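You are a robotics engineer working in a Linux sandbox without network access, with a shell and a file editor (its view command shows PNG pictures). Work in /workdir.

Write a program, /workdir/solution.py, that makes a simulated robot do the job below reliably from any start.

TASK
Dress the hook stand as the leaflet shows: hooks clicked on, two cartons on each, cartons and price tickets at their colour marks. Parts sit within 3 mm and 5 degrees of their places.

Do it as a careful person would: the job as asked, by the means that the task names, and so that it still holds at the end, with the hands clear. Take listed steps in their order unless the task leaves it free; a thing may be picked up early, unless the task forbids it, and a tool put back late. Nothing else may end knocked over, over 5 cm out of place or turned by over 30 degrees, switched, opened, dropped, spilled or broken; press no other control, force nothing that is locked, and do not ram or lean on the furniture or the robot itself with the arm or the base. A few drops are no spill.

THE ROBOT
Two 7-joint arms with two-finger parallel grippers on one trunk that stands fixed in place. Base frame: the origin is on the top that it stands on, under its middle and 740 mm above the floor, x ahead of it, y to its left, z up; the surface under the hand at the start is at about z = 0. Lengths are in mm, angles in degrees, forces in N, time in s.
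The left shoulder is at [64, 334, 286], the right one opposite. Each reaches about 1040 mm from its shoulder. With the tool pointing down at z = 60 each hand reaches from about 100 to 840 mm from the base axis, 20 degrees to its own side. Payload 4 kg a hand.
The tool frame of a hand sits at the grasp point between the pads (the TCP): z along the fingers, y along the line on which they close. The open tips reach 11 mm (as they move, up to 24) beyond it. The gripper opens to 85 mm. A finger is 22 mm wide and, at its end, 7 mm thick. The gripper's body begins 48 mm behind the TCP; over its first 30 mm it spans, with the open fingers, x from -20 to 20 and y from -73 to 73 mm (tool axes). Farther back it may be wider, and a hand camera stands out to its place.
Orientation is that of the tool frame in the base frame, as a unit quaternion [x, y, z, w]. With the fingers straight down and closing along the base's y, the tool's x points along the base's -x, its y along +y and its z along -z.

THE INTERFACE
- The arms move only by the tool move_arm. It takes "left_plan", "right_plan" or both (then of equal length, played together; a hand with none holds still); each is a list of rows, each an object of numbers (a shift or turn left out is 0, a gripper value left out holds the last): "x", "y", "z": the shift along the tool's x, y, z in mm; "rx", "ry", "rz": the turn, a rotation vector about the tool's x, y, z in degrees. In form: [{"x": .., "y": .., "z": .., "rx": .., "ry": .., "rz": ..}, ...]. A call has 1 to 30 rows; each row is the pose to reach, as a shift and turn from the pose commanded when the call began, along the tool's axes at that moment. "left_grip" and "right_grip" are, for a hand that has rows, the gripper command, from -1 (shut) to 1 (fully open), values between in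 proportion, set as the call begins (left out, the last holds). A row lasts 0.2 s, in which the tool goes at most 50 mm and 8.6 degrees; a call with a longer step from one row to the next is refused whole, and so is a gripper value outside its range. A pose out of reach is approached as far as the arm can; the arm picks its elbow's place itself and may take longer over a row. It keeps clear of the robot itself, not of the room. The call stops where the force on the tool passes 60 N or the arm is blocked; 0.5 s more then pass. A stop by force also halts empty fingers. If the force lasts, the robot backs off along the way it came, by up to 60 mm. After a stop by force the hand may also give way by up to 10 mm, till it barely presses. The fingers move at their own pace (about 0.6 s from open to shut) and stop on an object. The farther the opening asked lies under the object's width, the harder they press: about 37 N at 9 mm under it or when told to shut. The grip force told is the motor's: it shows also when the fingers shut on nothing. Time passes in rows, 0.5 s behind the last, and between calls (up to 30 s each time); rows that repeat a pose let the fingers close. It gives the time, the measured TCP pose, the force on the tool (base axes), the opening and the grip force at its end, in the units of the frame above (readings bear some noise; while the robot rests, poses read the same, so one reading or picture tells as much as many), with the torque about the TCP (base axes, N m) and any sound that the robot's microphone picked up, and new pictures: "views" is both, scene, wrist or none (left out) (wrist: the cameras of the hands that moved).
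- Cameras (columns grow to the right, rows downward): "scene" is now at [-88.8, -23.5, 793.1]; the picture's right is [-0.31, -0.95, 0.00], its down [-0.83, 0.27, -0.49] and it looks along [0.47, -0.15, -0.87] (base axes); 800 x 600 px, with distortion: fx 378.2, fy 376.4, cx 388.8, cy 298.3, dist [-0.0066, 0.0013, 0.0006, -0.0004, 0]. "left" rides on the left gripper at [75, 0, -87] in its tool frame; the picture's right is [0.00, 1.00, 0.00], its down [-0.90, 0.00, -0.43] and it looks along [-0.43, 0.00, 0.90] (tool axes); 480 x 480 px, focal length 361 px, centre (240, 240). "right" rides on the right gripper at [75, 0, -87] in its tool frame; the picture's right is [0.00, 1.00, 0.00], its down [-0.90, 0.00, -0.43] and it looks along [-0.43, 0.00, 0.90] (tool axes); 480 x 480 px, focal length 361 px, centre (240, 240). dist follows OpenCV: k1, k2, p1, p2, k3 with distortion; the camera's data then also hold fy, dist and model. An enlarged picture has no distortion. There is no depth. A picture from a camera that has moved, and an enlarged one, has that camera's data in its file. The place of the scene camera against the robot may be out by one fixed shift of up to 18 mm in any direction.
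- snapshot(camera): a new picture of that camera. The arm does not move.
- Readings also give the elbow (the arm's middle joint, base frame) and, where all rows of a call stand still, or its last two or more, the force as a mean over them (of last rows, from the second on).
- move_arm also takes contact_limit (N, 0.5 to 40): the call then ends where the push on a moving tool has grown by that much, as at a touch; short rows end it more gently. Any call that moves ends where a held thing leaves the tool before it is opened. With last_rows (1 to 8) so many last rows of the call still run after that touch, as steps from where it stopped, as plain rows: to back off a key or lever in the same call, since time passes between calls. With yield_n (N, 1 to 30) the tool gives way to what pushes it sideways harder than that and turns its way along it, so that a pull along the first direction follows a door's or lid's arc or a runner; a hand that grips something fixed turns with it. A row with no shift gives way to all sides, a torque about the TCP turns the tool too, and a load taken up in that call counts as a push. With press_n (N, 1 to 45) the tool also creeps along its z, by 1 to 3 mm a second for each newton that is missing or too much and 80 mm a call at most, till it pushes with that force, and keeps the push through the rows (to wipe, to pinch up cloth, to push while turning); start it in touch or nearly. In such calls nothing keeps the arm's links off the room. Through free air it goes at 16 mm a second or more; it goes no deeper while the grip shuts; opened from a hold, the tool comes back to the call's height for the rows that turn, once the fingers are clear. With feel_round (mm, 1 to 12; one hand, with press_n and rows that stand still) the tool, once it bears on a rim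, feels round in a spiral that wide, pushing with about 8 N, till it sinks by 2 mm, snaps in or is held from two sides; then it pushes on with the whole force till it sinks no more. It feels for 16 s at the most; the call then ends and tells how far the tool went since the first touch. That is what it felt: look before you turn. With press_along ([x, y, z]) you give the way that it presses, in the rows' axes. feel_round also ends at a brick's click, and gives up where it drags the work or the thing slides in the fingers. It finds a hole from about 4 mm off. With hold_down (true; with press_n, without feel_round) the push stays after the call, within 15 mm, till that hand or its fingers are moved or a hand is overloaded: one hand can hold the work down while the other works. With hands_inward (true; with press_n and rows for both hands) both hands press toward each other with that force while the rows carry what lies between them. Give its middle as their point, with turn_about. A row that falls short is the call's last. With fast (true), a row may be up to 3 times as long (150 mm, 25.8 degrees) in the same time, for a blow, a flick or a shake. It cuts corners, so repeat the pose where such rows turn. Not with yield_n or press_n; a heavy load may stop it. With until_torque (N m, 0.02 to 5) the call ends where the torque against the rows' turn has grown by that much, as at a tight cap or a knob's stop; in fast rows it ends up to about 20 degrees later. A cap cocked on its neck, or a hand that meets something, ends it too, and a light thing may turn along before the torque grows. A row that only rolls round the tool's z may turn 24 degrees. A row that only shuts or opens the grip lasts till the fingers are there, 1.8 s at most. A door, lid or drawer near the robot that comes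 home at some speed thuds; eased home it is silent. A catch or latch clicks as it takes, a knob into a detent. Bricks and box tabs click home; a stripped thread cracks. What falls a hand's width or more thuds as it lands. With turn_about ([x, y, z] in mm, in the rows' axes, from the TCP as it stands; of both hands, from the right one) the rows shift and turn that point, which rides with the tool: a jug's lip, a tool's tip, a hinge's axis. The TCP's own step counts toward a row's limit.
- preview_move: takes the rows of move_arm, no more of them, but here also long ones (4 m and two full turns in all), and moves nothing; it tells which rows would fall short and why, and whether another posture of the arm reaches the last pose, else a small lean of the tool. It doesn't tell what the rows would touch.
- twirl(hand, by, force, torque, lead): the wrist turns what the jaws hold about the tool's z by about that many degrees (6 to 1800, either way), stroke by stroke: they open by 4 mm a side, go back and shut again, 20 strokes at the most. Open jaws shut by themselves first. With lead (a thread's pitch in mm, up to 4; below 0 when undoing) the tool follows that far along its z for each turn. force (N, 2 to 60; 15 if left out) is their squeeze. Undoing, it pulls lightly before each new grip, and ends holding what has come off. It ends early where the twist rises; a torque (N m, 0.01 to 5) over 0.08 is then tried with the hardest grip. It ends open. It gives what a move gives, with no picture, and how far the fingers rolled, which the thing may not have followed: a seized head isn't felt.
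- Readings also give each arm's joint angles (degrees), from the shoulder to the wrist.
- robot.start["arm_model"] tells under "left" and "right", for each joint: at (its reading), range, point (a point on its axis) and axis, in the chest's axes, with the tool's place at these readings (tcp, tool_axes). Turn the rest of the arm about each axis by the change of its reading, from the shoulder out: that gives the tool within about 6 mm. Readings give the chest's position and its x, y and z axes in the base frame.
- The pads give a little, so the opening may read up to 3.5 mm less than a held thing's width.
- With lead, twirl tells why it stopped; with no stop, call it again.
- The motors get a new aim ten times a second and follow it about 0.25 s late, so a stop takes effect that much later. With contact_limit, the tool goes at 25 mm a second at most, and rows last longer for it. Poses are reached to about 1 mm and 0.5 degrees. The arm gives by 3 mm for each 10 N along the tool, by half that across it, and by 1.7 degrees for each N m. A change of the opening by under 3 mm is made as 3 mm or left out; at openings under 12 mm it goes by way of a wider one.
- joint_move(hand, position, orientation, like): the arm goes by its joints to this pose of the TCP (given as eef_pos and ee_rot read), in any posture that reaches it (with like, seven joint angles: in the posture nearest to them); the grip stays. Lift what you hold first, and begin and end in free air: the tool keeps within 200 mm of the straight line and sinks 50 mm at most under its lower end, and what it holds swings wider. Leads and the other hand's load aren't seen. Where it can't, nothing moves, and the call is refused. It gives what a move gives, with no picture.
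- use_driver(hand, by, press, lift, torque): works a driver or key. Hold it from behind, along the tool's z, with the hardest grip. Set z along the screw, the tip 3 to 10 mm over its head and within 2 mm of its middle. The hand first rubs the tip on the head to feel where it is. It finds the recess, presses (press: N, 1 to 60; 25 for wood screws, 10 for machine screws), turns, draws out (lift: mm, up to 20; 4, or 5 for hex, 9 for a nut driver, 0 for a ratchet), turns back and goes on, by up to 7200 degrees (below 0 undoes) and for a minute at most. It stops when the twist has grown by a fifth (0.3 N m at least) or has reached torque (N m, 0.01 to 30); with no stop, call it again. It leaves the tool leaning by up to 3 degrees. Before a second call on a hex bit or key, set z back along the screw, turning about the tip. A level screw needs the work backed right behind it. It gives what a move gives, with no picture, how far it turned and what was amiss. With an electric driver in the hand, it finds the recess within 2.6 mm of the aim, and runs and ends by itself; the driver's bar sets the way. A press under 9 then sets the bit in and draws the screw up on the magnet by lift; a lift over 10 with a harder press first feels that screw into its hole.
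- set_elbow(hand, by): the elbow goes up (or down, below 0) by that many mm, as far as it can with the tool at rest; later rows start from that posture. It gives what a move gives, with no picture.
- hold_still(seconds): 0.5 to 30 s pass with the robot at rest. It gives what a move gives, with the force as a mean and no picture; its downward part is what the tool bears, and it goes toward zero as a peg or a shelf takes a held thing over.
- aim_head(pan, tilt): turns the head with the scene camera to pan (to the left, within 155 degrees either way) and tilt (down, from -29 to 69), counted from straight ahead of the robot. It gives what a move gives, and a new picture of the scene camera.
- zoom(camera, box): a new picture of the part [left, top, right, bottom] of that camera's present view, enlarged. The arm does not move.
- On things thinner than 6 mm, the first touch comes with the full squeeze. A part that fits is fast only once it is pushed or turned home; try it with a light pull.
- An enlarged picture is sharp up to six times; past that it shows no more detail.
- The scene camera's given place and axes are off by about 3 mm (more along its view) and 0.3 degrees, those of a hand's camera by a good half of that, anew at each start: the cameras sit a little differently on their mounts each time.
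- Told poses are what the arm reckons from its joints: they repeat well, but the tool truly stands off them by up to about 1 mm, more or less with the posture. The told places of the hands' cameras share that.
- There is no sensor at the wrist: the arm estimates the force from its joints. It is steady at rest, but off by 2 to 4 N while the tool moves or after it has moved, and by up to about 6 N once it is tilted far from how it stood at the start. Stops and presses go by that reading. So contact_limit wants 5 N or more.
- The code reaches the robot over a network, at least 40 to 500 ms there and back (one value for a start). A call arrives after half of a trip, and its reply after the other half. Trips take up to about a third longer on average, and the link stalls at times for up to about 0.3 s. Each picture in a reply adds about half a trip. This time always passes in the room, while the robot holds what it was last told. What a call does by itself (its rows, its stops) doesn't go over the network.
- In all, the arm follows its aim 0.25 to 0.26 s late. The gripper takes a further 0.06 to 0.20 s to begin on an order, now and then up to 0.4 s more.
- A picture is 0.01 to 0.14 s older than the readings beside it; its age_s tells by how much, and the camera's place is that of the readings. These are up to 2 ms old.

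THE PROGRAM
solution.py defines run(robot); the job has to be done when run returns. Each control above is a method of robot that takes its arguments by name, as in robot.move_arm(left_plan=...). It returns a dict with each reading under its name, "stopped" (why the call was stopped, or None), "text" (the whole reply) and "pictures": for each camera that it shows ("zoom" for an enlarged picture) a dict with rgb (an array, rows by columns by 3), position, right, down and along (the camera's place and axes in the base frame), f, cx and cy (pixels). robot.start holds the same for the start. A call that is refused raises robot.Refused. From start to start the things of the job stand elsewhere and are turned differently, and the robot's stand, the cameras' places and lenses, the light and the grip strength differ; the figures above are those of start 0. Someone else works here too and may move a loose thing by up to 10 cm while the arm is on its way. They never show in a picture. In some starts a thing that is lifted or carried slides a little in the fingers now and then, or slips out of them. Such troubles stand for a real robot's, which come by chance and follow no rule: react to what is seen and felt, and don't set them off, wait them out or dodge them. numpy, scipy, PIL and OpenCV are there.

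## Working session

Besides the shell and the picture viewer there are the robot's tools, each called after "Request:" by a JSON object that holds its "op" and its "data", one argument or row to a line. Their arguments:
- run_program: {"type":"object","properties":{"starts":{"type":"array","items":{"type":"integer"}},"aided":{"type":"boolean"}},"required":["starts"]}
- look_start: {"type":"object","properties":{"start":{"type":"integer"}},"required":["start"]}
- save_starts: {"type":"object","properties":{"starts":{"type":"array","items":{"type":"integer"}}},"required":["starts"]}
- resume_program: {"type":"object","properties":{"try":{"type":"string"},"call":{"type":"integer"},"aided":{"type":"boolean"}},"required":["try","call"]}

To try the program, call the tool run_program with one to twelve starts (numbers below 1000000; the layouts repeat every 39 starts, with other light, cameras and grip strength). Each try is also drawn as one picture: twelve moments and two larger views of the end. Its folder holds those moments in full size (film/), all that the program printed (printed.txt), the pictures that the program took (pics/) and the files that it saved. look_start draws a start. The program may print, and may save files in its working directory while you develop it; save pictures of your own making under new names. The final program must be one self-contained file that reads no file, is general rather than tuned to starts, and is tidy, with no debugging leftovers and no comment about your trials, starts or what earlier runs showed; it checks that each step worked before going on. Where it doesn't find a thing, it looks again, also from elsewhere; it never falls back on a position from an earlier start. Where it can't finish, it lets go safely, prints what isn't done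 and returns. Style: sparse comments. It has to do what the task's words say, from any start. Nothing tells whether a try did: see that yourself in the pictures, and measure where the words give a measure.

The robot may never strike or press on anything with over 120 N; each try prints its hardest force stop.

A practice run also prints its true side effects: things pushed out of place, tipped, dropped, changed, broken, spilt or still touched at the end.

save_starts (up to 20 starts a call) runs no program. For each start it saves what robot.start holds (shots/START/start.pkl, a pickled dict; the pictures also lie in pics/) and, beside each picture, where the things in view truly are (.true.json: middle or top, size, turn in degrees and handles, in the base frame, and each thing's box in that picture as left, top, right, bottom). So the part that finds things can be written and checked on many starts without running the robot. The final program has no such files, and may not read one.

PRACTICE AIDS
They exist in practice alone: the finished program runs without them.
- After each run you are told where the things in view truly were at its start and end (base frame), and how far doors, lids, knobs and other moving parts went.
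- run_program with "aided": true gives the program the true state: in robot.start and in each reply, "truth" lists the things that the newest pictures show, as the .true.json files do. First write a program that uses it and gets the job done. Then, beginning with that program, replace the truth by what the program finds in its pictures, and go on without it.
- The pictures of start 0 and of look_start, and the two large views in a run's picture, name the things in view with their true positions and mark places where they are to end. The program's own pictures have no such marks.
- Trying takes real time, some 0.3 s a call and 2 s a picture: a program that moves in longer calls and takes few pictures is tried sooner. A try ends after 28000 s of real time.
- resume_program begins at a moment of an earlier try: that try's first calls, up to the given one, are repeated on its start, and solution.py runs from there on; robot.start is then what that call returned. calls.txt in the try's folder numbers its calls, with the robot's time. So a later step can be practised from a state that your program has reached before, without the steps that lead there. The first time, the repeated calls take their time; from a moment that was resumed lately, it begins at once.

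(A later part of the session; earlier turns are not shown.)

```bash
cd /workdir && cat src/d_world.py
```

```text
# ---------------------------------------------------------------- what stands where

CELL = 20.0
GRID = np.stack(np.meshgrid(np.arange(-700, 900, CELL), np.arange(-1300, 1300, CELL), [0.0], indexing="ij"), -1)[:, :, 0]
CELLS = GRID.reshape(-1, 3)
RESTING, TIPPED = (5, 5, 0.7, 0.5, 0.5, 8), (5, 5, 0.7, 0.5, 12, 8)
LEANING, STUDIED = (6, 6, 5, 8, 8, 8), (1.5, 1.5, 0.7, 1, 1, 2)
HEAD_POLE = [box((-50, 50), (-48, 48), (0, 90)), box((-110, 82), (-30, 30), (80, 120)),
             box((-110, 22), (-25, 25), (115, 850))]


Hint = namedtuple("Hint", "paint view spot size")


class Part:
    """X is its pose if known; `on_stand` the same against the stand that bears it; `job` is set once it sits right."""

    def __init__(self, shape, paint):
        self.shape, self.paint = shape, paint
        self.X = self.on_stand = self.job = self.last_seen = None
        self.range, self.spread, self.unsearched = math.inf, RESTING, np.ones(len(CELLS))

    def forget(self):
        self.last_seen = self.last_seen if self.X is None else self.middle
        self.X = self.on_stand = self.job = None
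        self.unsearched = np.ones(len(CELLS))

    @property
    def middle(self):
        return carry(self.X, self.shape.middle)


def pocket(shape, X):
    """The rack's pocket, none or one, in which a part stands."""
    racked = shape is TICKET and X[2, 2] > 0.9 and -4 < X[2, 3] - RACK_FLOOR < 2.5
    return [level(X @ pose(z=4.5), 0.0)] if racked else []


def rack(pockets):
    return [b for P in pockets for b in POCKET.at(P)]


def askew(shape, X):
    """How freely an upright part may have moved; a racked ticket can tip in its pocket."""
    return RESTING if shape.is_level(X) else TIPPED


def lies_flat(shape, X):
    return shape is TICKET and X[2, 0] > 0.8


def find_stand(view, spots, blocks=NOTHING):
    """The stand, in any turn, with its middle near one of these spots."""
    hits = []
    for spot in spots:
        poses = [pose(*spot, 0, yaw) @ pose(-STAND.middle[0]) for yaw in range(0, 360, 15)]
        hits += match(STAND, "stand", view, poses, 70, count=2)
    hits = sorted(hits, key=lambda hit: -hit[0])[:8]
    fits = [fit(STAND, "stand", X, [view], (30, 30, 6, 0.3, 0.3, 12), 20, blocks=blocks) for _, X in hits]
    return max(fits, key=merit, default=Fit(None, 0.0, 0, 0.0))


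class World:
    def __init__(self, stand, own_base, other_base):
        self.stand = stand
        self.parts = [Part(HOOK, "metal") for _ in STATIONS]
        self.parts += [Part(shape, colour) for shape in (CARTON, CARTON, TICKET) for colour in COLOURS]
        self.own_base = [box((-48, 48), (-48, 48), (0, 345), pose(*own_base[:2]))]
        self.robot = HEAD_POLE + [box((-48, 48), (-48, 48), (0, 170), pose(*other_base[:2])),
                                  box((-130, 55), (-95, 95), (170, 800), pose(*other_base[:2]))]
        self.bare = np.zeros(GRID.shape[:2], np.uint8)
        self.top, self.room, self.strangers, self.pockets, self.colours = None, [], [], [], ()
        self.hints, self.studied = [], []

    def known(self, without=()):
        return [part for part in self.parts if part.X is not None and part not in without]

    def things(self, without=()):
        return [b for part in self.known(without) for b in part.shape.solid.at(part.X)] + rack(self.pockets)

    def obstacles(self, without=()):
        fixed = self.robot + self.own_base + self.room + self.strangers
        return Boxes(STAND.solid.at(self.stand) + self.things(without) + fixed)

    def screens(self, without=()):
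        """What may stand between a camera and a part."""
        seen = [b for part in self.known(without) for b in part.shape.drawn.at(part.X)]
        return seen + rack(self.pockets) + STAND.solid.at(self.stand) + HEAD_POLE + self.own_base

    def alike(self, part):
        """What else has this part's paint."""
        boxes = [b for other in self.known([part]) if other.paint == part.paint for b in other.shape.drawn.at(other.X)]
        return Boxes(boxes + [mark for mark, colour in zip(Boxes(MARKS).at(self.stand), self.colours) if colour == part.paint])

    def set_stand(self, S):
        self.stand = S
        for part in self.parts:
            if part.on_stand is not None:
                part.X = S @ part.on_stand

    def marks(self, views, S):
        """For each station, how much of each colour its mark shows, summed over the points in view; and their number."""
        shown, count = np.zeros((len(STATIONS), len(COLOURS))), np.zeros(len(STATIONS))
        blocks = Boxes(self.things() + STAND.solid.at(S))
        for view, (i, (F, half)) in itertools.product(views, enumerate(MARKS)):
            points = carry(S @ F, [(x * half[0], y * half[1], 1) for x in (-0.5, 0.5) for y in np.linspace(-0.85, 0.85, 7)])
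            uv = view.project(points[view.shows(points, blocks)])[0]
            if len(uv):
                shown[i] += [sample(view.paint(colour), uv).sum() for colour in COLOURS]
                count[i] += len(uv)
        return shown, count

    def depth_on_top(self, points):
        """How far inside the top's outline the points lie."""
        low, high = self.top
        return np.minimum(points[..., :2] - low, high - points[..., :2]).min(-1)

    def chart(self, view):
        """Note where this view shows bare table; from that, the top's outline and what else stands on it."""
        uv, depth = view.project(CELLS)
        paint = cv2.blur(view.paint("table") * ramp(view.light, -0.9, -0.6), (7, 7))
        bare = view.shows(CELLS) & (depth < 1100) & (sample(paint, uv) > 0.93)
        self.bare |= bare.reshape(self.bare.shape)
        _, labels, stats, _ = cv2.connectedComponentsWithStats(
            cv2.morphologyEx(self.bare, cv2.MORPH_OPEN, np.ones((3, 3))), connectivity=4)
        top = np.isin(labels, 1 + np.flatnonzero(stats[1:, cv2.CC_STAT_AREA] > 60))
        rows, columns = np.flatnonzero(top.sum(1) > 14), np.flatnonzero(top.sum(0) > 5)
        if not len(rows) or not len(columns):
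            return
        low, high = GRID[rows[0], columns[0], :2] - CELL / 2, GRID[rows[-1], columns[-1], :2] + CELL / 2
        self.top = low, high
        far, tall = 3000, (-100, 2000)
        self.room = [box((-far, low[0]), (-far, far), tall), box((-far, far), (-far, low[1] - 170), tall),
                     box((-far, far), (high[1] + 170, far), tall)]
        unseen = (self.depth_on_top(GRID) > 0) & (self.bare == 0)
        explained = Boxes(STAND.solid.at(self.stand) + self.things() + self.robot + self.own_base)
        unseen &= ~explained.crossed(ZENITH, CELLS, 1.0, 25.0).reshape(unseen.shape)
        unseen = cv2.morphologyEx(np.uint8(unseen), cv2.MORPH_OPEN, np.ones((5, 5)))
        unseen = cv2.morphologyEx(unseen, cv2.MORPH_CLOSE, np.ones((7, 7)))
        self.strangers = []
        for x, row in zip(GRID[:, 0, 0], unseen):
            ends = GRID[0, :, 1][np.flatnonzero(np.diff(row, prepend=0))].reshape(-1, 2) - CELL / 2
            self.strangers += [box((x - CELL / 2, x + CELL / 2), ys, (0, 280)) for ys in ends]

    def in_sight(self, view, spots=CELLS + (0, 0, 20)):
        """The spots at which this view would show a part well."""
        near = np.linalg.norm(spots - view.eye, axis=1) < 570
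        near[near] = view.shows(spots[near], Boxes(self.screens()), 40)
        return near

    def likely(self, parts):
        """How much each cell is worth searching for these parts."""
        worth = np.zeros(len(CELLS))
        for part in parts:
            spots = [(part.last_seen, 100, 80)] * (part.last_seen is not None)
            spots += [(P[:3, 3], 15, 40) for P in self.pockets if part.shape is TICKET]
            near = sum(weight * np.exp(-np.linalg.norm((CELLS - spot)[:, :2], axis=1) / spread) for spot, weight, spread in spots)
            worth += (1 + near) * part.unsearched
        taken = Boxes(self.robot + self.own_base + self.strangers).crossed(ZENITH, CELLS)
        return worth * (self.depth_on_top(CELLS) > 0) * np.where(taken, 0.3, 1.0)

    def lead(self, parts):
        """The likeliest patch that may be one of these parts and hasn't been studied."""
        likely = self.likely(parts)

        def worth(hint):
            return hint.size * likely[np.linalg.norm(CELLS - hint.spot, axis=1) < 60].max(initial=0.0)

        hints = [hint for hint in self.hints if any(part.paint == hint.paint for part in parts)
                 and not any(hint.paint == old.paint and np.linalg.norm(hint.spot - old.spot) < 70 for old in self.studied)]
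        return max((hint for hint in hints if worth(hint) > 0.02 * likely.max()), key=worth, default=None)

    def measure(self, part, X, views, reach=6.0, spread=None):
        X = raised(X, RACK_FLOOR - X[2, 3]) if pocket(part.shape, X) and spread != LEANING else X
        blocks = Boxes(self.screens([part]) + rack(pocket(part.shape, X)))
        return fit(part.shape, part.paint, X, views, spread or part.spread, reach, blocks=blocks, alike=self.alike(part))

    def note_pockets(self, view):
        """The rack's pockets are kept in mind when their tickets have gone, for as long as the rack is there."""
        filled = [P for part in self.known() for P in pocket(part.shape, part.X)]
        self.pockets = filled + [P for P in self.pockets if all(apart(P, Q)[0] > 18 for Q in filled)
                                 and share_round(view, "table", P[:3, 3], (8, 16)) < 0.7]

    def check(self, view, skip=()):
        """Measure anew the loose parts in this view, and forget those that have gone."""
        for part in self.known(skip):
            distance = np.linalg.norm(part.middle - view.eye)
            if part.on_stand is not None or distance > 600 or not view.shows(part.middle[None], border=0)[0]:
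                continue
            result = self.measure(part, part.X, [view], 3.0)
            if not is_sound(result, part.shape):
                result = max(result, self.measure(part, part.X, [view], 7.0), key=merit)
            gone = result.fill < (0.15 if part.shape is HOOK else -0.4) or distance < 330 and result.support < 0.4
            if is_sound(result, part.shape):
                if distance < min(part.range + 30, 350) or part.shape.differs(part.X, result.X) > 7:
                    part.X, part.range = result.X, distance
            elif gone and result.seen > 25 and shows_face(view, part.shape, part.X):
                note("  lost", part.paint, six(part.X), np.round(result[1:], 2))
                part.forget()

    def search(self, views, skip=()):
        """Look in the last view for the parts whose places aren't known. One that hasn't been seen before
        stands upright, and must agree with all the views; any other patch is noted, to be studied."""
        view = views[-1]
        for paint in (*COLOURS, "metal"):
            self.hints = [hint for hint in self.hints if hint.paint != paint or not self.in_sight(view, hint.spot[None])[0]]
            for spot, size in self.blobs(view, paint) if self.missing(paint, skip) else ():
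                hidden = self.explained(view, paint)
                if sample(hidden, spot[None])[0] > 0.5:
                    continue
                kinds = {part.shape: part for part in self.missing(paint, skip) if part.last_seen is None}.values()
                found = [(result, part) for part in kinds for result in self.identify(views, part, spot, hidden)]
                if found:
                    result, part = max(found, key=lambda pair: merit(pair[0]))
                    self.enter(part, result.X, view, askew(part.shape, result.X))
                    note("  found", len(part.shape.points), paint, six(part.X), np.round(result[1:], 2))
                else:
                    self.hints.append(Hint(paint, view, view.ground(spot, 20.0), size))
        self.note_pockets(view)
        passed = np.where(self.in_sight(view), 0.25, 1.0)
        for part in self.parts:
            part.unsearched *= passed

    def missing(self, paint, skip=()):
        return [part for part in self.parts if part.paint == paint and part.X is None and part not in skip]

    def enter(self, part, X, view, spread):
        part.X, part.range, part.spread = X, np.linalg.norm(carry(X, part.shape.middle) - view.eye), spread
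        self.hints = [hint for hint in self.hints if hint.paint != part.paint
                      or not Boxes(part.shape.solid.at(X)).crossed(hint.view.eye, hint.spot[None], 2.0, 8.0)[0]]

    def explained(self, view, paint):
        """The pixels where known things, or things too bulky for a part, may show this paint."""
        stand = STAND.solid.at(self.stand)
        boxes = [b for part in self.known() if paint in ("metal", part.paint) for b in part.shape.solid.at(part.X)]
        rows, columns = np.mgrid[2:view.size[1]:4, 2:view.size[0]:4]
        other = np.max([view.paint(name) for name in ("table", "wood", *COLOURS)], axis=0) < 0.5
        other = np.uint8(other & (view.mask(view.outline(stand), grow=3) + view.fingers == 0))[rows, columns]
        scale = view.focal[0] / np.linalg.norm(view.ground(view.centre) - view.eye) / 4
        other = cv2.morphologyEx(cv2.morphologyEx(other, cv2.MORPH_OPEN, disc(1)), cv2.MORPH_CLOSE, disc(math.ceil(14 * scale)))
        bulk = cv2.dilate(cv2.morphologyEx(other, cv2.MORPH_OPEN, disc(math.ceil(30 * scale))), disc(1))
        if paint in HUES:
            known = view.mask(view.outline(boxes + Boxes(MARKS).at(self.stand)), grow=3)
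        else:
            known = view.mask(view.outline(boxes + stand[1:]), grow=2) | view.fingers
            ground = view.ground(np.stack([columns.ravel(), rows.ravel()], 1))
            bulk |= ((self.depth_on_top(ground) < 12) | Boxes(self.robot + self.own_base).crossed(view.eye, ground)).reshape(rows.shape)
        return np.float32(known | cv2.resize(bulk, tuple(view.size), interpolation=cv2.INTER_NEAREST))

    def shown(self, view, paint):
        """The pixels that show this paint with nothing known to account for it."""
        if paint in HUES:
            return cv2.morphologyEx(view.paint(paint), cv2.MORPH_CLOSE, disc(4)) * (1 - self.explained(view, paint))
        plate = view.mask(view.outline(STAND.solid.at(self.stand)[:1]), grow=2)
        marks = view.mask(view.outline(Boxes(MARKS).at(self.stand)), grow=3)
        painted = sum(view.paint(colour) for colour in COLOURS).clip(0, 1)
        dark = np.median(view.light[plate > 0]) if plate.any() else 0.0
        silver = view.paint("metal") * np.where(plate, ramp(view.light - dark, 0.35, 0.55), 1.0)
        fine = view.fine * (1 - view.mask(view.outline(rack(self.pockets)), grow=3))
        return np.float32(np.maximum(fine, silver) * (1 - cv2.dilate(painted, disc(4)) * (1 - marks)) * (1 - self.explained(view, paint)))

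    def blobs(self, view, paint):
        """Patches that could be a part of this paint: their middles and sizes (up to 1), the plainest first."""
        shown = self.shown(view, paint)
        if paint == "metal":
            scale = view.focal[0] / view.eye[2]
            density = cv2.GaussianBlur(shown, (0, 0), 17 * scale)
            peaks = (density == cv2.dilate(density, np.ones((int(50 * scale),) * 2))) & (density > 0.06)
            middles, sizes = np.argwhere(peaks)[:, ::-1] + 0.5, np.minimum(density[peaks] / 0.3, 1)
            spots = view.ground(middles, 12.0)
        else:
            _, _, stats, middles = cv2.connectedComponentsWithStats(np.uint8(shown > 0.5))
            middles = middles[1:] + 0.5
            spots = view.ground(middles, 25.0)
            area = stats[1:, cv2.CC_STAT_AREA] * (view.project(spots)[1] / view.focal[0]) ** 2
            sizes = np.minimum(area / 900, 1) * (area > 100) * (area < 16000)
        distance = np.linalg.norm(spots - view.eye, axis=1)
        worth = sizes * (distance < 650) * (self.depth_on_top(spots) > -30) / distance ** 2
        worth *= np.where(view.shows(spots, border=30), 1, 0.1)
        ranked = (i for i in np.argsort(-worth) if worth[i] > 0)
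        return [(middles[i], sizes[i]) for i in ranked
                if self.on_plate(spots[i], 60) or share_round(view, "table", spots[i], (50, 65)) > 0.2][:8]

    def on_plate(self, points, margin=0.0):
        return np.all(np.abs(carry(inv(self.stand), points)[..., :2] - (50, 0)) < np.array([85, 190]) + margin, axis=-1)

    def can_be(self, shape, X):
        """No part is sunk into the table or the plate."""
        return Boxes([TABLE, STAND.solid.at(self.stand)[0]]).clearance(carry(X, shape.hull), 0.0) > -(4 if shape is HOOK else 2.5)

    def identify(self, views, part, spot, hidden):
        """Upright poses in which the part may be the patch at this spot of the last view."""
        view, shape = views[-1], part.shape
        rest = pose(z=RACK_FLOOR) if shape is TICKET else shape.rests[0]
        x, y, z = view.ground(spot, carry(rest, shape.middle)[2])
        if shape is TICKET and share_round(view, "wood", (x, y, z), (12, 24, 34)) < 0.1:
            return
        poses = [pose(x, y, 0, yaw) @ rest for yaw in range(0, 360 // len(shape.twins), 6 if shape is HOOK else 12)]
        for score, X in match(shape, part.paint, view, poses, 38, hidden, 4):
            if score < 0.35:
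                continue
            X = self.measure(part, X, [view], 3.0 if shape is HOOK else 6.0, RESTING).X
            near = [v for v in views if np.linalg.norm(v.eye - X[:3, 3]) < 620]
            if any(v.shows(carry(X, shape.hull)).mean() > 0.85 for v in near):
                result = self.measure(part, X, near, 4.0, RESTING)
                if shape is TICKET and result.support < 0.85:
                    other = self.measure(part, X, near, 6.0, TIPPED)
                    result = other if merit(other) > merit(result) + 0.08 else result
                if is_sound(result, shape) and (shape is not TICKET or shows_rack(view, result.X[:3, 3])):
                    yield result

    def carve(self, views, paint, spot):
        """A cloud of cubes round a spot, each with the views' votes for and against this paint;
        its corner, and the middle and size (in cubes) of its thickest lump."""
        cubes, pro, con, screens = CUBES + (*spot[:2], 0), 0.0, 0.0, Boxes(self.screens())
        for view in views:
            shown = cv2.dilate(self.shown(view, paint), disc(1))
            unclear = np.max([shown, self.explained(view, paint), view.fingers, view.body(paint) * (paint in HUES)], axis=0)
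            uv, depth = view.project(cubes)
            pro = pro + sample(shown, uv)
            con = con + sample(np.float32(1 - unclear), uv) * (depth < sample(view.depths(screens), uv) + 8)
        cloud = (pro - 1.5 * con) / np.maximum(pro + con, max(2, 0.6 * len(views)))
        cloud[self.on_plate(cubes) & (cubes[..., 2] < PLATE - 1)] = -1
        solid = np.float32(cloud > 0.55)
        nearness = np.exp(-(np.linalg.norm(cubes - spot, axis=-1) / 90) ** 2)
        peak = cubes[np.unravel_index((ndimage.gaussian_filter(solid, 5) * nearness).argmax(), solid.shape)]
        lump = cubes[(solid > 0) & (np.linalg.norm(cubes - peak, axis=-1) < 75)]
        return cloud, cubes[0, 0, 0], lump.mean(0) if len(lump) else spot, len(lump)

    def make_out(self, views, paint, cloud, corner, centre):
        """Enter the missing part that this lump is, however it lies."""
        found = []
        for part in {part.shape: part for part in sorted(self.missing(paint), key=lambda p: p.last_seen is not None)}.values():
            for score, X in nestle(part.shape, cloud, corner, centre):
                if score > 0.2:
                    result = self.measure(part, X, views, 5.0, LEANING)
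                    result = self.measure(part, result.X, views, 3.0, LEANING)
                    note("  try", len(part.shape.points), round(score, 2), six(X), six(result.X), np.round(result[1:], 2))
                    good = is_sound(result, part.shape) or len(views) > 3 and is_likely(result, part.shape)
                    if good and self.can_be(part.shape, result.X):
                        found.append((merit(result) + 0.3 * score + 0.3 * (part.shape is CARTON), result.X, part))
        if found:
            _, X, part = max(found, key=lambda item: item[0])
            X = max((X @ twin for twin in part.shape.twins), key=lambda Y: Y[2, 0])
            if part.shape is TICKET:
                screens = Boxes(self.screens())
                X = right_way_up(max(views, key=lambda v: face_on(v, X) * v.shows(carry(X, TICKET.inner), screens).mean() ** 2), X)
            self.enter(part, X, views[-1], STUDIED)
            note("  made out", len(part.shape.points), paint, six(part.X))
        return bool(found)


def face_on(view, X):
    return abs(unit(carry(inv(X), view.eye) - TICKET.middle)[0])


def shows_face(view, shape, X):
    """A ticket can't be measured edge on."""
    return shape is not TICKET or face_on(view, X) > 0.25


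def parallax(views, point):
    rays = unit(np.array([view.eye for view in views]) - point)
    return math.degrees(math.acos(min((rays @ rays.T).min(), 1.0)))


def share_round(view, paint, spot, radii):
    """The share of a paint on these rings round a spot."""
    rings = np.array([pose(*spot[:2], 4, yaw) @ (r, 0, 0, 1) for r in radii for yaw in range(0, 360, 12)])[:, :3]
    rings = rings[view.shows(rings)]
    return sample(view.paint(paint), view.project(rings)[0]).mean() if len(rings) else 0.0


def shows_rack(view, spot):
    return share_round(view, "wood", spot, (10, 16, 22)) > max(0.1, 2 * share_round(view, "table", spot, (10, 16, 22)))


def is_sound(result, shape):
    """Whether a fit is good enough to tell a new find."""
    if shape is HOOK:
        return result.support + result.fill > 1.25 and result.fill > 0.5 and result.seen > 90
    return result.support > 0.62 and merit(result) > 0.92 and result.seen > 40


def is_likely(result, shape):
    """Whether a fit is good enough to confirm a part where it is expected."""
    return result.support > 0.5 and result.fill > (0.45 if shape is HOOK else 0.2)
```

```bash
cd /workdir && cat src/e_plan.py
```

```text
# ---------------------------------------------------------------- planning

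Hold = namedtuple("Hold", "tool width cost")
Job = namedtuple("Job", "name step shape paint goal near")
Descent = namedtuple("Descent", "ease opening way")
Plan = namedtuple("Plan", "action part worth X hold descent spot", defaults=[None] * 5)
LAYER = 100.0
RELEASE = {HOOK: 12.0, CARTON: 9.0, TICKET: 9.0}
HOOK_LET_GO = 12.0


def holds(shape, width, centre, depth, leans, best=None, turn=0.0, cost=0.0, about=np.eye(4)):
    """Tool poses in a part's frame with the tips `depth` beyond the centre and the camera on either side."""
    balls, found = hand_balls(width + 6), []
    for lean, back in itertools.product(leans, (0, 1)):
        tool = about @ pose(*centre, yaw=turn, pitch=lean, roll=180) @ pose(z=depth - tip_reach(width), yaw=180 * back)
        if shape.solid.clearance(carry(tool, balls[:, :3]), balls[:, 3]) > 1:
            found.append(Hold(tool, width, cost if best is None else cost + abs(lean - best) / 5 + 4 * back))
    return found


def flat_holds(leans, best=None, width=50, roll=0):
    """For a ticket that lies on its face: the fingers' lower corners reach down to what it lies on."""
    found = []
    for lean in leans:
        sine, cosine = math.sin(math.radians(lean)), math.cos(math.radians(lean))
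        z = np.clip(17 * cosine / 0.6, -14, 14) - 11 * sine * np.clip(cosine / 0.6, -1, 1)
        found += holds(TICKET, width, (11 * abs(cosine) - 1.7, 0, z), 0, [lean], best, cost=6, about=pose(z=19, roll=roll))
    return found


def loop_holds(leans):
    """For a hook with no room round its clip: by the loop, the fingers' lower corners down on the table."""
    return [hold for s, lean in itertools.product((35, 55), leans)
            for hold in holds(HOOK, 20, carry(LOOP, (s, 0, 11 * abs(math.sin(math.radians(lean))) - WIRE)), 0, [lean - WIRE_SLOPE])]


ROUND = np.arange(-180, 180, 4.0)
FITTING = {HOOK: holds(HOOK, 30, (1.2, 0, 24), 3.7, np.arange(-5, 45, 2.5), 20),
           CARTON: holds(CARTON, 54, (1, 0, 60), 12, np.arange(15, 46, 2.5), 20)
           + holds(CARTON, 54, (3, 0, 54), 6, np.arange(35, 53, 2.5), 45, cost=7),
           TICKET: holds(TICKET, 50, (0, 0, 31), 7.8, np.arange(17.5, 56, 2.5), 30)}
FLAT = flat_holds(np.arange(35, 56, 2.5), 47.5)
ANY = {HOOK: [*holds(HOOK, 30, (0, 0, 20), 4, ROUND), *holds(HOOK, 14.3, (0, 0, 22), 4, ROUND, turn=90),
              *loop_holds((25, 32, 39, 46, -25, -32))],
       CARTON: [*holds(CARTON, 54, (0, 0, 58), 12, ROUND), *holds(CARTON, 54, (0, 0, 50), 1, ROUND),
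                *holds(CARTON, 22, (0, 0, 56), 12, ROUND, turn=90)],
       TICKET: [*holds(TICKET, 50, (0, 0, 31), 7.8, ROUND),
                *(hold for y in (-14, 0, 14) for hold in holds(TICKET, 3, (0, y, 32), 8, ROUND, turn=90))]}
ANY_FLAT = flat_holds(np.arange(40, 141, 5)) + flat_holds(np.arange(40, 141, 5), width=38, roll=90)
DRAG_GAP = 6.0


def any_holds(shape, X):
    return [hold for hold in (ANY_FLAT if lies_flat(shape, X) else ANY[shape]) if (X @ hold.tool)[2, 2] < -0.3]


def presses(shape, X, front):
    """Holds in which the finger tips merely bear on top of a part, at its middle or toward its near edge."""
    middle, solid, balls = carry(X, shape.middle), Boxes(shape.solid.at(X)), hand_balls(DRAG_GAP)
    spots = middle + [(x, y, 0) for x, y in itertools.product(range(-51, 52, 3), repeat=2)]
    tops = np.array([solid.heights(spots + shift) for shift in ((0, 0, 0), (3, 0, 0), (-3, 0, 0), (0, 3, 0), (0, -3, 0))])
    spots[:, 2] = tops[0]
    spots = spots[tops.min(0) > tops.max(0).clip(0) - 2.5]
    for out, side in itertools.product((0, 12, 25, 200) if len(spots) else (), front + np.arange(0, 360, 15)):
        spot = spots[np.linalg.norm((spots - pose(*middle, side)[:3] @ (out, 0, 0, 1))[:, :2], axis=1).argmin()]
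        for lean, back in itertools.product((10, 25, 35, 45, 50, 55), (0, 180)):
            tool = pose(*spot, side, lean, 180) @ pose(-10.5, 0, -tip_reach(DRAG_GAP), back)
            if solid.clearance(carry(tool, balls[:, :3]), balls[:, 3]) > -2:
                yield Hold(inv(X) @ tool, 0.0, 0.0)


def hanging(x, y):
    """A carton that hangs by its eye this far out on a seated hook."""
    top = carry(LOOP, (0, 0, WIRE))[2] + (x - LOOP[0, 3]) * math.tan(math.radians(WIRE_SLOPE))
    return pose(x, y, HOOK_SEAT + top - EYE_TOP)


def jobs_for(colours):
    """The leaflet's steps: each part's goal on the stand, and the pose from which it is fitted."""
    stations = list(zip(STATIONS, colours))
    jobs = [Job(f"hook at the {colour} mark", 0, HOOK, "metal", pose(0, y, HOOK_SEAT), pose(0, y, HOOK_SEAT + 35))
            for y, colour in stations]
    for step, x, row in zip((1, 2), CARTON_X, ("back", "front")):
        jobs += [Job(f"{row} {colour} carton", step, CARTON, colour, hanging(x, y), raised(hanging(HOOK_TIP + 16, y), 3.5))
                 for y, colour in stations]
    return jobs + [Job(f"{colour} ticket", 3, TICKET, colour, pose(SLOT_X, y, PLATE), pose(SLOT_X, y, SLOT_TOP + 9))
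                   for y, colour in stations]


def load_balls(shape, in_hand):
    return np.column_stack([carry(in_hand, shape.hull), np.full(len(shape.hull), 2.0)])


def lowest(tools, balls):
    return (carry(tools, balls[:, :3])[..., 2] - balls[:, 3]).min(-1)


def hover(tool, balls, margin=15.0):
    """The tool straight above this pose, clear of the parts on the table."""
    return raised(tool, max(LAYER + margin - lowest(tool, balls), 50))


def poses_along(way, step=15.0):
    return np.array([way[0], *(M for A, B in zip(way, way[1:]) for M in line(A, B, step))])


class Planner:
    """Finds poses and ways that keep the arm, the hand and its load clear of everything known."""

    def __init__(self, reach, world, without=()):
        self.reach, self.world, self.without = reach, world, without
        self.obstacles = Boxes([*world.obstacles(without), TABLE])
        self.tall = Boxes(HEAD_POLE + world.room + world.strangers + STAND.solid.at(world.stand))

    def gap(self, tools, balls):
        tools = np.reshape(tools, (-1, 4, 4))
        return min(self.obstacles.clearance(carry(tools, balls[:, :3]), balls[:, 3]),
                   self.tall.clearance(self.reach.links(tools), 50.0))

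    def arc(self, A, B, balls, loaded):
        """The lowest clear arc from A to B, above all that may stand on the table;
        if that can be, not close round the shoulder, and with a load not beyond the top."""
        ends = np.array([A, B])
        room = min(2.0, self.reach.room(ends) - 1)
        floor = min(LAYER + 5, lowest(ends, balls).min() - 3)
        inside = min(60.0, self.world.depth_on_top(ends[:, :3, 3]).min()) - 10
        lean = min(-6.0, self.reach.lean(ends) - 4)
        tight = [self.gap(end, balls) - 2 for end in ends]
        options = itertools.product((0, 30, 70, 120, 180, 260), (0, 60, -60, 130, -130, 220, -220), (3.0, 0.4))
        best = None
        for rise, bulge, slope in sorted(options, key=lambda o: o[0] + 0.4 * abs(o[1]) - 15 * o[2]):
            way = self.reach.arc(A, B, ends[:, 2, 3].max() + rise, slope, bulge)
            if self.reach.room(way) < room or lowest(way, balls).min() < floor:
                continue
            away = np.linalg.norm(way[:, None, :3, 3] - ends[:, :3, 3], axis=2)
            margins = np.minimum(20.0, (tight + 0.1 * away).min(1))
            if all(self.gap(M, balls) > margin for M, margin in zip(way, margins)):
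                if self.reach.lean(way) > lean and (not loaded or self.world.depth_on_top(way[:, :3, 3]).min() > inside):
                    return way
                best = way if best is None else best
        return best

    def route(self, A, B, balls, loaded, came_from):
        """One arc from A to B; or else arcs by way of a pose high before the shoulder, of where the hand came from,
        or of poses picked at random near either end."""
        stops, chance = [A, B, self.reach.home, came_from, raised(A, 90), raised(B, 90)], np.random.default_rng(0)
        routes = [(), (2,), (3,), (4, 5), (3, 2), (4, 2, 5)]
        for end in (0, 1) * 12:
            *shift, turn = chance.uniform((-170, -170, 0, -50), (170, 170, 220, 50))
            routes += [(len(stops),), (len(stops), 2)[::1 - 2 * end]]
            stops.append(frame(stops[end][:3, 3] + shift, (pose(yaw=turn) @ stops[end])[:3, :3]))
        arc = functools.cache(lambda i, j: self.arc(stops[i], stops[j], balls, loaded))
        for by in routes:
            pairs = list(zip((0, *by), (*by, 1)))
            if (all(self.gap(stops[i], balls) > 10 and (i == 3 or self.reach.room(stops[i]) > 0) for i in by)
                    and all(arc(*pair) is not None for pair in pairs)):
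                return [arc(*pair) for pair in pairs]
        raise Trouble("there is no clear way")

    def descent(self, tool, width, load, extras=(22, 16, 10)):
        """How easily (up to 8; impossible below 1) the hand gets to this pose and takes the load away,
        with the opening and the way out: straight up, or first back along the fingers or level."""
        best = Descent(-math.inf, 0.0, None)
        snug = min(0.0, self.obstacles.clearance(carry(tool, load[:, :3]), load[:, 3])) - 1.5
        back, flat = -tool[:3, 2], -unit(tool[:3, 2] * (1, 1, 0))
        exits = [(0, None), (14, 60 * back), (14, 130 * back), (14, 60 * flat), (14, 120 * flat), (3, 90 * back)]
        for (lift, retreat), extra in itertools.product(exits, extras):
            balls = hand_balls(min(width + extra, FULL_GAP))
            ease = min(self.reach.room(tool) + 1, 8.0)
            ease = min(ease, self.gap(tool, balls)) if ease > 1 else ease
            if ease < -8:
                break
            if ease <= max(best.ease, 0):
                continue
            way = [tool] if retreat is None else [tool, raised(tool, lift), moved(raised(tool, lift), retreat)]
            way.append(hover(way[-1], balls))
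            poses = poses_along(way)
            ease = min(ease, self.reach.room(poses) + 1, self.gap(poses, balls))
            ease *= (0.8 + 0.2 * extra / extras[0]) * (1 if retreat is None else 0.9)
            if ease > best.ease and self.obstacles.clearance(carry(poses, load[:, :3]), load[:, 3]) > snug:
                best = Descent(ease, width + extra, way)
            if best.ease > 5:
                break
        return best

    def taking(self, shape, X, hold, **how):
        return self.descent(X @ hold.tool, hold.width, load_balls(shape, inv(hold.tool)), **how)

    def pressing(self, X, hold):
        return self.descent(X @ hold.tool, 0.0, hand_balls(0)[:1], (DRAG_GAP,))

    def gate(self, job, tool):
        """The tool above the job's place, with the part clear of the whole stand."""
        return raised(self.world.stand @ job.near @ tool, RAIL_TOP + 25 - job.near[2, 3])

    def fitting(self, job, hold):
        """How easily the hand brings a part to its place and lets go."""
        S = self.world.stand
        near, goal = S @ job.near @ hold.tool, raised(S @ job.goal @ hold.tool, HOOK_LET_GO * (job.shape is HOOK))
        way = poses_along([self.gate(job, hold.tool), near, goal], 25)
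        room = min(self.reach.room(way), 8.0)
        return room if room < 0 else min(room, 3 * self.gap(way, hand_balls(hold.width + RELEASE[job.shape])))

    def direct(self, part, X, job):
        """The best hold by which a part that lies at X goes straight to its place."""
        shape, best = part.shape, None
        for hold in sorted(FLAT if lies_flat(shape, X) else FITTING[shape], key=lambda h: h.cost):
            if best is not None and best.worth > 24 - hold.cost:
                break
            for Y in (X @ twin for twin in shape.twins):
                descent = self.taking(shape, Y, hold)
                fitting = self.fitting(job, hold) if descent.ease > 2.2 else 0
                worth = 2 * descent.ease + fitting - hold.cost
                if fitting > 2 and (best is None or worth > best.worth):
                    best = Plan("fit", part, worth, Y, hold, descent)
        return best

    def free_spots(self, near):
        """Bare places with room round them, the handiest first."""
        world, cells = self.world, GRID[::2, ::2].reshape(-1, 3)
        bare = cv2.erode(world.bare, np.ones((3, 3)))[::2, ::2].ravel() > 0
        out = np.linalg.norm((cells - self.reach.shoulder)[:, :2], axis=1)
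        cells = cells[bare & (world.depth_on_top(cells) > 70) & (out > 250) & (out < 620)]
        things = world.obstacles(self.without)
        cost = [np.linalg.norm(cell - near) / 15 + abs(np.linalg.norm((cell - self.reach.shoulder)[:2]) - 420) / 8
                + max(self.reach.shoulder[0] - cell[0], 0) / 3 - things.clearance(cell[None] + (0, 0, 30), 50.0)
                for cell in cells]
        return cells[np.argsort(cost)[:25]]

    def goes_on(self, part, X, job):
        """Whether a part that lies at X is easily taken to its place, or else stood upright."""
        shape = part.shape
        if X[2, 2] > 0.9 or lies_flat(shape, X):
            plan = self.direct(part, X, job)
            return plan is not None and plan.worth > (16 if X[2, 2] > 0.9 else 4)
        return any(self.taking(shape, X, hold).ease > 3.5 for hold in ANY[shape]
                   if hold.tool[2, 2] < -0.6 and (X @ hold.tool)[2, 2] < -0.5)

    def parking(self, part, hold, rest, spots, job):
        """Where the part, so held, can be set down on this side; with a job, so that it goes on from there."""
        if (rest @ hold.tool)[2, 2] > -0.6 or lowest(rest @ hold.tool, hand_balls(hold.width)) < -1.5:
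            return None
        places = (pose(*cell, yaw + heading(self.world.stand)) @ rest
                  for cell, yaw in itertools.product(spots, (0, 25, -25, 180, 155, -155, 50, -50, 90, -90, 130, -130)))
        room = (Y for Y in places if self.taking(part.shape, raised(Y, 8), hold, extras=(14,)).ease > 5)
        return next((Y for Y in itertools.islice(room, 30) if not job or self.goes_on(part, Y, job)), None)

    def shifting(self, part, job):
        """A hold by which the part can be set down elsewhere, upright if that can be, and so be taken anew."""
        shape, X = part.shape, part.X
        takes = [(self.taking(shape, X, hold), hold) for hold in any_holds(shape, X)]
        takes = sorted((take for take in takes if take[0].ease > 1),
                       key=lambda take: 3 * (X @ take[1].tool)[2, 2] - take[0].ease)
        spots = self.free_spots(part.middle) if takes else ()
        for onward, rest in itertools.product((job, None) if job else (None,), shape.rests):
            for descent, hold in [take for take in takes if (rest @ take[1].tool)[2, 2] < -0.6][:4]:
                spot = self.parking(part, hold, rest, spots, onward)
                if spot is not None:
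                    cost = (14 if rest[2, 2] > 0.9 else 24) + 10 * (onward is not job)
                    return Plan("shift", part, 2 * descent.ease - cost, X, hold, descent, spot)
        return None

    def room_at(self, tools, balls):
        room = self.reach.room(tools) + 1
        return room - 30 if room < 1 else min(room, self.gap(tools, balls))

    def dragging(self, part):
        """A way to draw a part that can't be gripped, under the finger tips, to where there is more room for the hand."""
        world, shape, X, middle, balls = self.world, part.shape, part.X, part.middle, hand_balls(DRAG_GAP)
        front, on_plate = heading(world.stand), world.on_plate(middle)
        grips = any_holds(shape, X)[::1 if shape is TICKET else 3]
        tips = [hold for hold in presses(shape, X, front) if self.room_at(X @ hold.tool, balls) > 1.2]
        snug = min(2.0, self.obstacles.clearance(carry(raised(X, 4), shape.hull), 0.0) - 0.5)

        def room(Y):
            hand = max((self.room_at(Y @ hold.tool, hand_balls(hold.width + 16)) for hold in grips), default=-12)
            return np.clip(hand, -12, 4) + 0.1 * self.obstacles.clearance(carry(Y, shape.middle[None]) + (0, 0, 85), 0.0)

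        ways, now = [], room(X)
        for x, y, turn in itertools.product(range(-90, 91, 15), (0, 25, -25, 55, -55), (0, 25, -25, 50, -50, 75, -75)):
            way = poses_along([X, pose(*middle, front) @ pose(x, y, 0, turn - front) @ moved(X, -middle)], 10)
            end = carry(way[-1], shape.middle)
            if (tips and world.on_plate(end, -10 if on_plate else 10) == on_plate and world.depth_on_top(end) > 50
                    and self.obstacles.clearance(carry(way, shape.hull) + (0, 0, 4), 0.0) > snug):
                ways.append((room(way[-1]) - now - math.hypot(x, y) / 60 - abs(turn) / 40, way))
        for gain, way in sorted((item for item in ways if item[0] > 0.7), key=lambda item: -item[0])[:80]:
            for hold in tips[::1 + len(tips) // 100]:
                if self.room_at(way[-1] @ hold.tool, balls) > 1 and self.room_at(way @ hold.tool, balls) > 1:
                    there, back = (self.pressing(Y, hold) for Y in (X, way[-1]))
                    if min(there.ease, back.ease) > 0.8:
                        return Plan("drag", part, gain - 60, X, hold, there, way[-1])
        return None
```

```bash
cd /workdir && sed -n 1,400p src/f_work.py
```

```text
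# ---------------------------------------------------------------- looking about

def head_search(robot):
    """The head's view and the stand in it; the head turns if the stand isn't in sight."""
    picture, (pan, tilt) = robot.start["pictures"]["scene"], robot.start["head pan, tilt"]
    for turn in (0, 25, -25, 55, -55):
        if turn:
            picture = robot.aim_head(pan=float(pan + turn), tilt=float(tilt))["pictures"]["scene"]
        view = View(picture, camera_of(picture))
        result = find_stand(view, itertools.product(range(160, 520, 110), range(-440, 441, 110)))
        if result.support > 0.5:
            return view, level(result.X, 0.0)
    raise Trouble("the stand is not in sight")


class Scout:
    """Takes the nearer arm about the table and keeps the world up to date with what its camera sees."""

    def __init__(self, robot):
        head, stand = head_search(robot)
        self.arm, self.other = sorted((Arm(robot, side) for side in ("left", "right")),
                                      key=lambda arm: np.linalg.norm(arm.reach.shoulder - stand[:3, 3]))
        self.world = World(stand, self.arm.reach.shoulder, self.other.reach.shoulder)
        self.world.chart(head)
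        self.load, self.in_hand = None, np.eye(4)
        self.came_from = self.arm.tool

    def planner(self, *without):
        return Planner(self.arm.reach, self.world, (self.load, *without))

    def make_room(self):
        x, y, _ = self.other.reach.shoulder
        self.other.fold(pose(x + 400, y, 1020, pitch=-110, roll=180))

    def balls(self, opening=0.0):
        balls = hand_balls(round(max(self.arm.gap, opening)))
        return np.vstack([balls, load_balls(self.load.shape, self.in_hand)]) if self.load else balls

    def travel(self, B, opening=None):
        """Go to B by a clear way and take a picture there."""
        arm = self.arm
        for attempt in range(3):
            if attempt or apart(arm.tool, B)[0] > 150:
                arm.straighten()
            arcs = self.planner().route(arm.tool, B, self.balls(opening or 0.0), bool(self.load), self.came_from)
            self.came_from = arm.aim = arm.tool
            arm.go(*arcs, opening=opening, look=True)
            note("travel", len(arcs), six(arm.tool), np.round(apart(arm.tool, B), 1), arm.read("joint angles").round(), "sag", round(arm.sag()))
            if max(apart(arm.tool, B)) < 6:
                arm.raise_elbow()
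                return arm.view
        raise Trouble("the arm falls short")

    def viewpoints(self, target, distance, sides, slants):
        planner, reach, balls = self.planner(), self.arm.reach, self.balls(0.0 if self.load else FULL_GAP)
        for side, slant in itertools.product(sides, slants):
            B = looking(target, distance, side, slant)
            if reach.room(B) > 4 and reach.lean(B) > -14 and lowest(B, balls) > LAYER + 15 and planner.gap(B, balls) > 18:
                yield B

    def go_to_any(self, poses):
        for B in poses:
            with contextlib.suppress(Trouble):
                return self.travel(B, None if self.load else FULL_GAP)
        return None

    def view_of(self, target, distance, sides, slants):
        """A picture from the first of these viewpoints that the hand gets to."""
        if self.go_to_any(self.viewpoints(target, distance, sides, slants)) is None:
            raise Trouble("there is no place to look from")
        return self.arm.view

    def calibrate(self):
        """Three views of the stand give its place, the camera's seat on the hand and the order of the colours."""
        arm, world = self.arm, self.world
        for _ in range(3):
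            S = world.stand
            sides = heading(S) + np.array([-65, 0, 65]) * np.sign(-arm.reach.shoulder[1])
            views = [self.view_of(carry(S, (70, 0, 40)), 430, side + np.array([0, 25, -25, 50, -50]), (30, 20, 40, 10))
                     for side in sides]
            told = views[0].camera
            result = fit(STAND, "stand", S, views, (20, 20, 0.1, 0.02, 0.02, 3), 12, mount=(2, 2, 3, 0.2, 0.2, 0.2))
            shown, count = world.marks(views, result.X)
            world.colours = [COLOURS[i] for i in shown.argmax(1)]
            note("calibrate", six(result.X), np.round(result[1:], 2), world.colours, shown.max(1).round(), count)
            if result.support > 0.75 and len(set(world.colours)) == len(COLOURS) and all(shown.max(1) > 0.6 * count):
                arm.trim = arm.trim @ inv(told) @ views[0].camera
                world.set_stand(level(result.X, 0.0))
                return views
            self.seek_stand(arm.view)
        raise Trouble("the stand and its marks can't be made out")

    def seek_stand(self, view):
        x, y, _ = carry(self.world.stand, STAND.middle)
        result = find_stand(view, itertools.product((x - 60, x + 60), (y - 60, y + 60)))
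        note("seek stand", None if result.X is None else six(result.X), np.round(result[1:], 2))
        if result.support > 0.6:
            self.world.set_stand(level(result.X, 0.0))

    def sight_stand(self, reach=3.0):
        """Measure the stand in the newest picture; false if it isn't where it was."""
        world, view = self.world, self.arm.view
        blocks = Boxes(world.things() + HEAD_POLE)
        result = fit(STAND, "stand", world.stand, [view], (reach, reach, 0.7, 0.15, 0.15, reach / 4), reach, blocks=blocks)
        shown, count = world.marks([view], result.X)
        astray = sum(row.sum() - row[COLOURS.index(colour)] for row, colour in zip(shown, world.colours))
        note("stand", six(result.X), np.round(result[1:], 2), round(astray), count.sum())
        if result.support < 0.64 and result.seen > 30 or astray > max(5, 0.3 * count.sum()):
            return False
        if result.seen > 70:
            world.set_stand(level(result.X, np.clip(result.X[2, 3], -2, 2)))
        return True

    def find_stand_again(self):
        for side in (0, 50, -50):
            S = self.world.stand
            view = self.view_of(carry(S, (60, 0, 40)), 520, (heading(S) + side, heading(S)), (15, 25, 5, 35))
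            if not self.sight_stand():
                self.seek_stand(view)
            if self.sight_stand():
                return
        raise Trouble("the stand can't be found")

    def notice(self):
        self.world.check(self.arm.view, [self.load])
        self.world.search([self.arm.view], [self.load])

    def scan(self, views):
        views.append(self.arm.view)
        self.world.check(views[-1])
        self.world.search(views[-6:])
        self.world.chart(views[-1])

    def hunt(self, wanted, limit, views=()):
        """While `wanted()` lists parts, study what may be one of them, or else look over the likeliest places."""
        views, self.world.studied = list(views), []
        for _ in range(limit):
            parts = wanted()
            if not parts:
                break
            hint = self.world.lead(parts)
            if hint is None:
                self.sweep(parts, views)
            else:
                self.study(hint, views)

    def sweep(self, parts, views):
        world, shoulder = self.world, self.arm.reach.shoulder
        want = world.likely(parts) * (np.linalg.norm(CELLS - shoulder, axis=1) < 900)

        def worth(B):
            view = self.arm.foresee(B)
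            novel = min((np.linalg.norm(view.eye - old.eye) / 250 for old in views), default=1.0)
            return want[world.in_sight(view)].sum() * (0.3 + 0.7 * min(novel, 1.0))

        target = CELLS[cv2.GaussianBlur(want.reshape(GRID.shape[:2]), (0, 0), 4).argmax()] + (0, 0, 20)
        sides = math.degrees(math.atan2(*(target - shoulder)[1::-1])) + np.array([0, 45, -45, 90, -90])
        poses = [B for distance in (430, 500) for B in self.viewpoints(target, distance, sides, (10, 30, 50, -10, -30))]
        for part in parts:
            part.unsearched[np.linalg.norm(CELLS - target, axis=1) < 120] *= 0.5
        if self.go_to_any(sorted(poses, key=worth, reverse=True)[:3]):
            note("sweep", target.round(), len(world.known()))
            self.scan(views)

    def study(self, hint, views):
        """Look at a patch closely and aslant from several sides, until it is made out or proves to be nothing."""
        world, spot, close, count = self.world, hint.spot, [], len(self.world.missing(hint.paint))
        screens = Boxes(world.screens())
        world.studied.append(hint)

        def worth(tool):
            view = self.arm.foresee(tool)
            clear = view.shows(spot + CORNERS * (20, 20, 10), screens).mean()
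            return clear * min(55, *(parallax([view, old], spot) for old in close), 99) - apart(tool, self.arm.tool)[1] / 20

        for _ in range(5):
            poses = sorted(self.viewpoints(spot, 330, range(0, 360, 30), (45, 30, 10, -20, -40, 60)), key=worth, reverse=True)
            if not self.go_to_any(poses[:4]):
                return
            close.append(self.arm.view)
            self.scan(views)
            if len(world.missing(hint.paint)) < count:
                return
            cloud, corner, spot, size = world.carve(close + [hint.view] * (len(close) < 2), hint.paint, spot)
            note("study", hint.paint, spot.round(), size)
            if size < 15 or len(close) > 2 and world.make_out(close, hint.paint, cloud, corner, spot):
                return

    def survey(self):
        """Find the hooks, the cartons and the rack of tickets."""
        world = self.world
        views = self.calibrate()
        for n, view in enumerate(views, 1):
            world.search(views[n:] + views[:n])
            world.chart(view)

        def wanted():
            racked = any(part.shape is TICKET for part in world.known())
            return [part for part in world.parts if part.X is None and not (racked and part.shape is TICKET)]

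        self.hunt(wanted, 10, views)


# ---------------------------------------------------------------- the work

CARTON_SQUEEZE = 5.5
SWING = 1.2
PRESSER = pose(-1, 0, 28, pitch=20, roll=180) @ pose(-11, 0, -tip_reach(0))
LOOSE = (3, 3, 1.5, 3, 2, 3)
SETTLED = {HOOK: LOOSE, CARTON: (3, 3, 0.5, 0.7, 1, 3), TICKET: (1, 1.5, 1.5, 1, 2, 1)}
SLIDES = sorted(itertools.product(range(0, 31, 6), range(-72, 73, 12)), key=lambda s: s[0] + abs(s[1]))


class Dresser(Scout):
    def __init__(self, robot):
        super().__init__(robot)
        self.jobs, self.trail, self.presses = [], [], Counter()
        self.glimpse, self.shaken = None, False

    def left(self):
        return [job for job in self.jobs if not any(part.job is job for part in self.world.parts)]

    def dress(self):
        """Do the steps in their order; within a step, the job that has been tried least."""
        self.make_room()
        self.survey()
        self.jobs, tries = jobs_for(self.world.colours), Counter()
        while self.left():
            step = self.left()[0].step
            job = min((job for job in self.left() if job.step == step), key=lambda job: tries[job.name] // 2)
            tries[job.name] += 1
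            if tries[job.name] > 8:
                raise Trouble(f"the {job.name} can't be fitted")
            note("=====", job.name)
            try:
                self.do(job)
            except Trouble as trouble:
                note("TROUBLE", trouble)
                self.back_out(job)
            if self.load:
                self.put_aside(job)
            if self.shaken or job.step > 0 and all(other.step > job.step for other in self.left()):
                self.inspect()

    def stand_clear(self):
        """End with nothing in the fingers and the hand well above everything."""
        with contextlib.suppress(Trouble):
            self.retrace()
            if self.load:
                self.put_aside(None)
        with contextlib.suppress(Trouble):
            if lowest(self.arm.tool, self.balls()) < RAIL_TOP + 40:
                self.travel(raised(self.arm.tool, RAIL_TOP + 50 - lowest(self.arm.tool, self.balls())))

    def do(self, job):
        """Shift, drag or clear the way until the part can be fitted, and fit it."""
        for _ in range(8):
            plan = self.choose(job)
            note("plan", plan.action, plan.part.paint, six(plan.part.X), plan.worth and round(plan.worth, 1), plan.hold and six(plan.hold.tool)[3:], plan.descent and (plan.descent.opening, len(plan.descent.way)), None if plan.spot is None else six(plan.spot))
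            if plan.action == "press":
                self.travel(raised(self.world.stand @ job.goal @ PRESSER, 70), 0.0)
                return self.press_home(plan.part, job)
            if plan.action == "drag":
                self.drag(plan)
            elif plan.action == "unhang":
                self.unhang(plan)
            elif plan.action == "shift":
                self.take(plan)
                self.lift()
                self.set_down(plan.spot)
            elif self.left()[0].step < job.step:
                return None
            elif plan.part.shape is CARTON and plan.part.on_stand is not None:
                self.take(plan)
                self.arm.go(self.arm.aim, look=True)
                self.sight_load(SLIDES[:1])
                return self.settle(job)
            else:
                self.take(plan)
                self.lift()
                return self.place(job)

    def place(self, job):
        """Fit the part in the hand; when that goes wrong and it is still held, draw back and try again."""
        for nudge in (0.0, 1.0, -1.0):
            self.check_hold(job)
            try:
                self.approach(job)
                return {HOOK: self.clip_on, CARTON: self.hang, TICKET: self.slot_in}[job.shape](job, nudge)
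            except Trouble as trouble:
                note("trouble", trouble)
                self.back_out(job)
                self.glimpse = None
                if not self.load:
                    return

    def choose(self, job):
        world = self.world
        hung = [part for part in self.hung() if abs(part.on_stand[1, 3] - job.goal[1, 3]) < 30]
        if job.step == 1 and hung:
            hung[0].job = None
            if len(hung) > 1:
                return self.unhanging(hung[:1])
        kind = [p for p in world.parts if p.shape is job.shape and p.paint == job.paint and p.job is None]
        missing = [part for part in kind if part.X is None]
        if any(part.last_seen is not None for part in missing) or missing == kind:
            self.hunt(lambda: missing if all(part.X is None for part in missing) else [], 10)
        kind = [part for part in kind if part.X is not None]
        if not kind:
            raise Trouble("the part can't be found")
        kind = [part for part in kind if part.on_stand is not None and abs(part.on_stand[1, 3] - job.goal[1, 3]) < 30] or kind
        for part in kind:
            if part.shape is HOOK and HOOK.differs(part.X, world.stand @ job.goal) < 9:
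                return Plan("press", part)
        kind = [part for part in kind if world.on_plate(part.middle)] or kind
        too_early = self.left()[0].step < job.step and world.on_plate(kind[0].middle)
        plans = [] if too_early else list(filter(None, (self.planner(part).direct(part, part.X, job) for part in kind)))
        if not any(plan.worth > 10 for plan in plans):
            plans += filter(None, (self.planner(part).shifting(part, job) for part in kind))
        plans = plans or self.clearing(kind, job) or list(filter(None, (self.planner(part).dragging(part) for part in kind)))
        if plans:
            return max(plans, key=lambda plan: plan.worth)
        over = [other for other in self.hung() if other not in kind and world.on_plate(kind[0].middle, 20)
                and np.linalg.norm((other.middle - kind[0].middle)[:2]) < 130]
        if over:
            return self.unhanging(sorted(over, key=lambda other: abs(carry(inv(other.X), kind[0].middle)[1]) // 43))
        for part in kind:
            part.forget()
        raise Trouble("there is no way to take the part")

    def clearing(self, parts, job):
        """Plans to shift a loose neighbour that stands in the way."""
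        plans = []
        for part, other in itertools.product(parts, self.world.known(parts)):
            if other.on_stand is None and np.linalg.norm(other.middle - part.middle) < 160:
                planner = self.planner(part, other)
                if planner.direct(part, part.X, job) or planner.shifting(part, job):
                    plans += filter(None, [self.planner(other).shifting(other, None)])
        return plans

    def hung(self):
        """The cartons on the hooks, the foremost first."""
        cartons = [part for part in self.world.known() if part.shape is CARTON and part.on_stand is not None]
        return sorted(cartons, key=lambda part: -part.on_stand[0, 3])

    def job_at(self, carton):
        return min((job for job in self.jobs if job.shape is CARTON), key=lambda job: apart(job.goal, carton.on_stand)[0])

    def unhanging(self, cartons):
        """A plan to take off the first of these cartons that has none before it and that the hand gets at."""
        for part in cartons:
            if part is next(other for other in self.hung() if abs((other.on_stand - part.on_stand)[1, 3]) < 30):
                plan = self.planner(part).direct(part, part.X, self.job_at(part))
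                if plan:
                    return plan._replace(action="unhang")
        raise Trouble("the carton that is in the way can't be taken off")

    def work(self, *legs, **how):
        """Move among things; the way is kept, to back out by it."""
        self.trail.append(self.arm.aim)
        return self.arm.go(*legs, **how)

    def retrace(self):
        while self.trail:
            self.arm.go(self.trail[-1], step=15)
            self.trail.pop()

    def back_out(self, job):
        """Back to free air. A part that has left the fingers is looked for at its place, else it counts as lost."""
        arm, where = self.arm, self.arm.tool @ self.in_hand
        for _ in range(3):
            with contextlib.suppress(Trouble):
                arm.wait()
                self.retrace()
                break
        self.trail = []
        if self.load and not arm.holding():
            part, self.load = self.load, None
            part.forget()
            part.last_seen = where[:3, 3] * (1, 1, 0)
            note("dropped", part.last_seen.round())
            self.shaken |= self.world.on_plate(part.last_seen, 120) and bool(self.hung())
            with contextlib.suppress(Trouble):
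                if job and part.shape is job.shape and apart(where, self.world.stand @ job.goal)[0] < 90:
                    self.view_of(carry(self.world.stand @ job.goal, part.shape.middle), 300, [heading(self.world.stand)], (35, 45, 25))
                    self.examine(part, job)

    def confirm(self, part, X, top, opening):
        """Measure a part from the pose `top` above its hold or, if it isn't seen well from there, from elsewhere."""
        arm, world = self.arm, self.world
        screens = Boxes(world.screens([part]))

        def shown(tool):
            view = arm.foresee(tool)
            return min(0.6, view.shows(carry(X, part.shape.hull), screens).mean()) * shows_face(view, part.shape, X)

        if shown(top) > 0.55:
            self.travel(top, opening)
        else:
            sides = math.degrees(math.atan2(*(top @ CAMERA - X)[1::-1, 3])) + np.array([0, 40, -40, 90, -90, 180])
```

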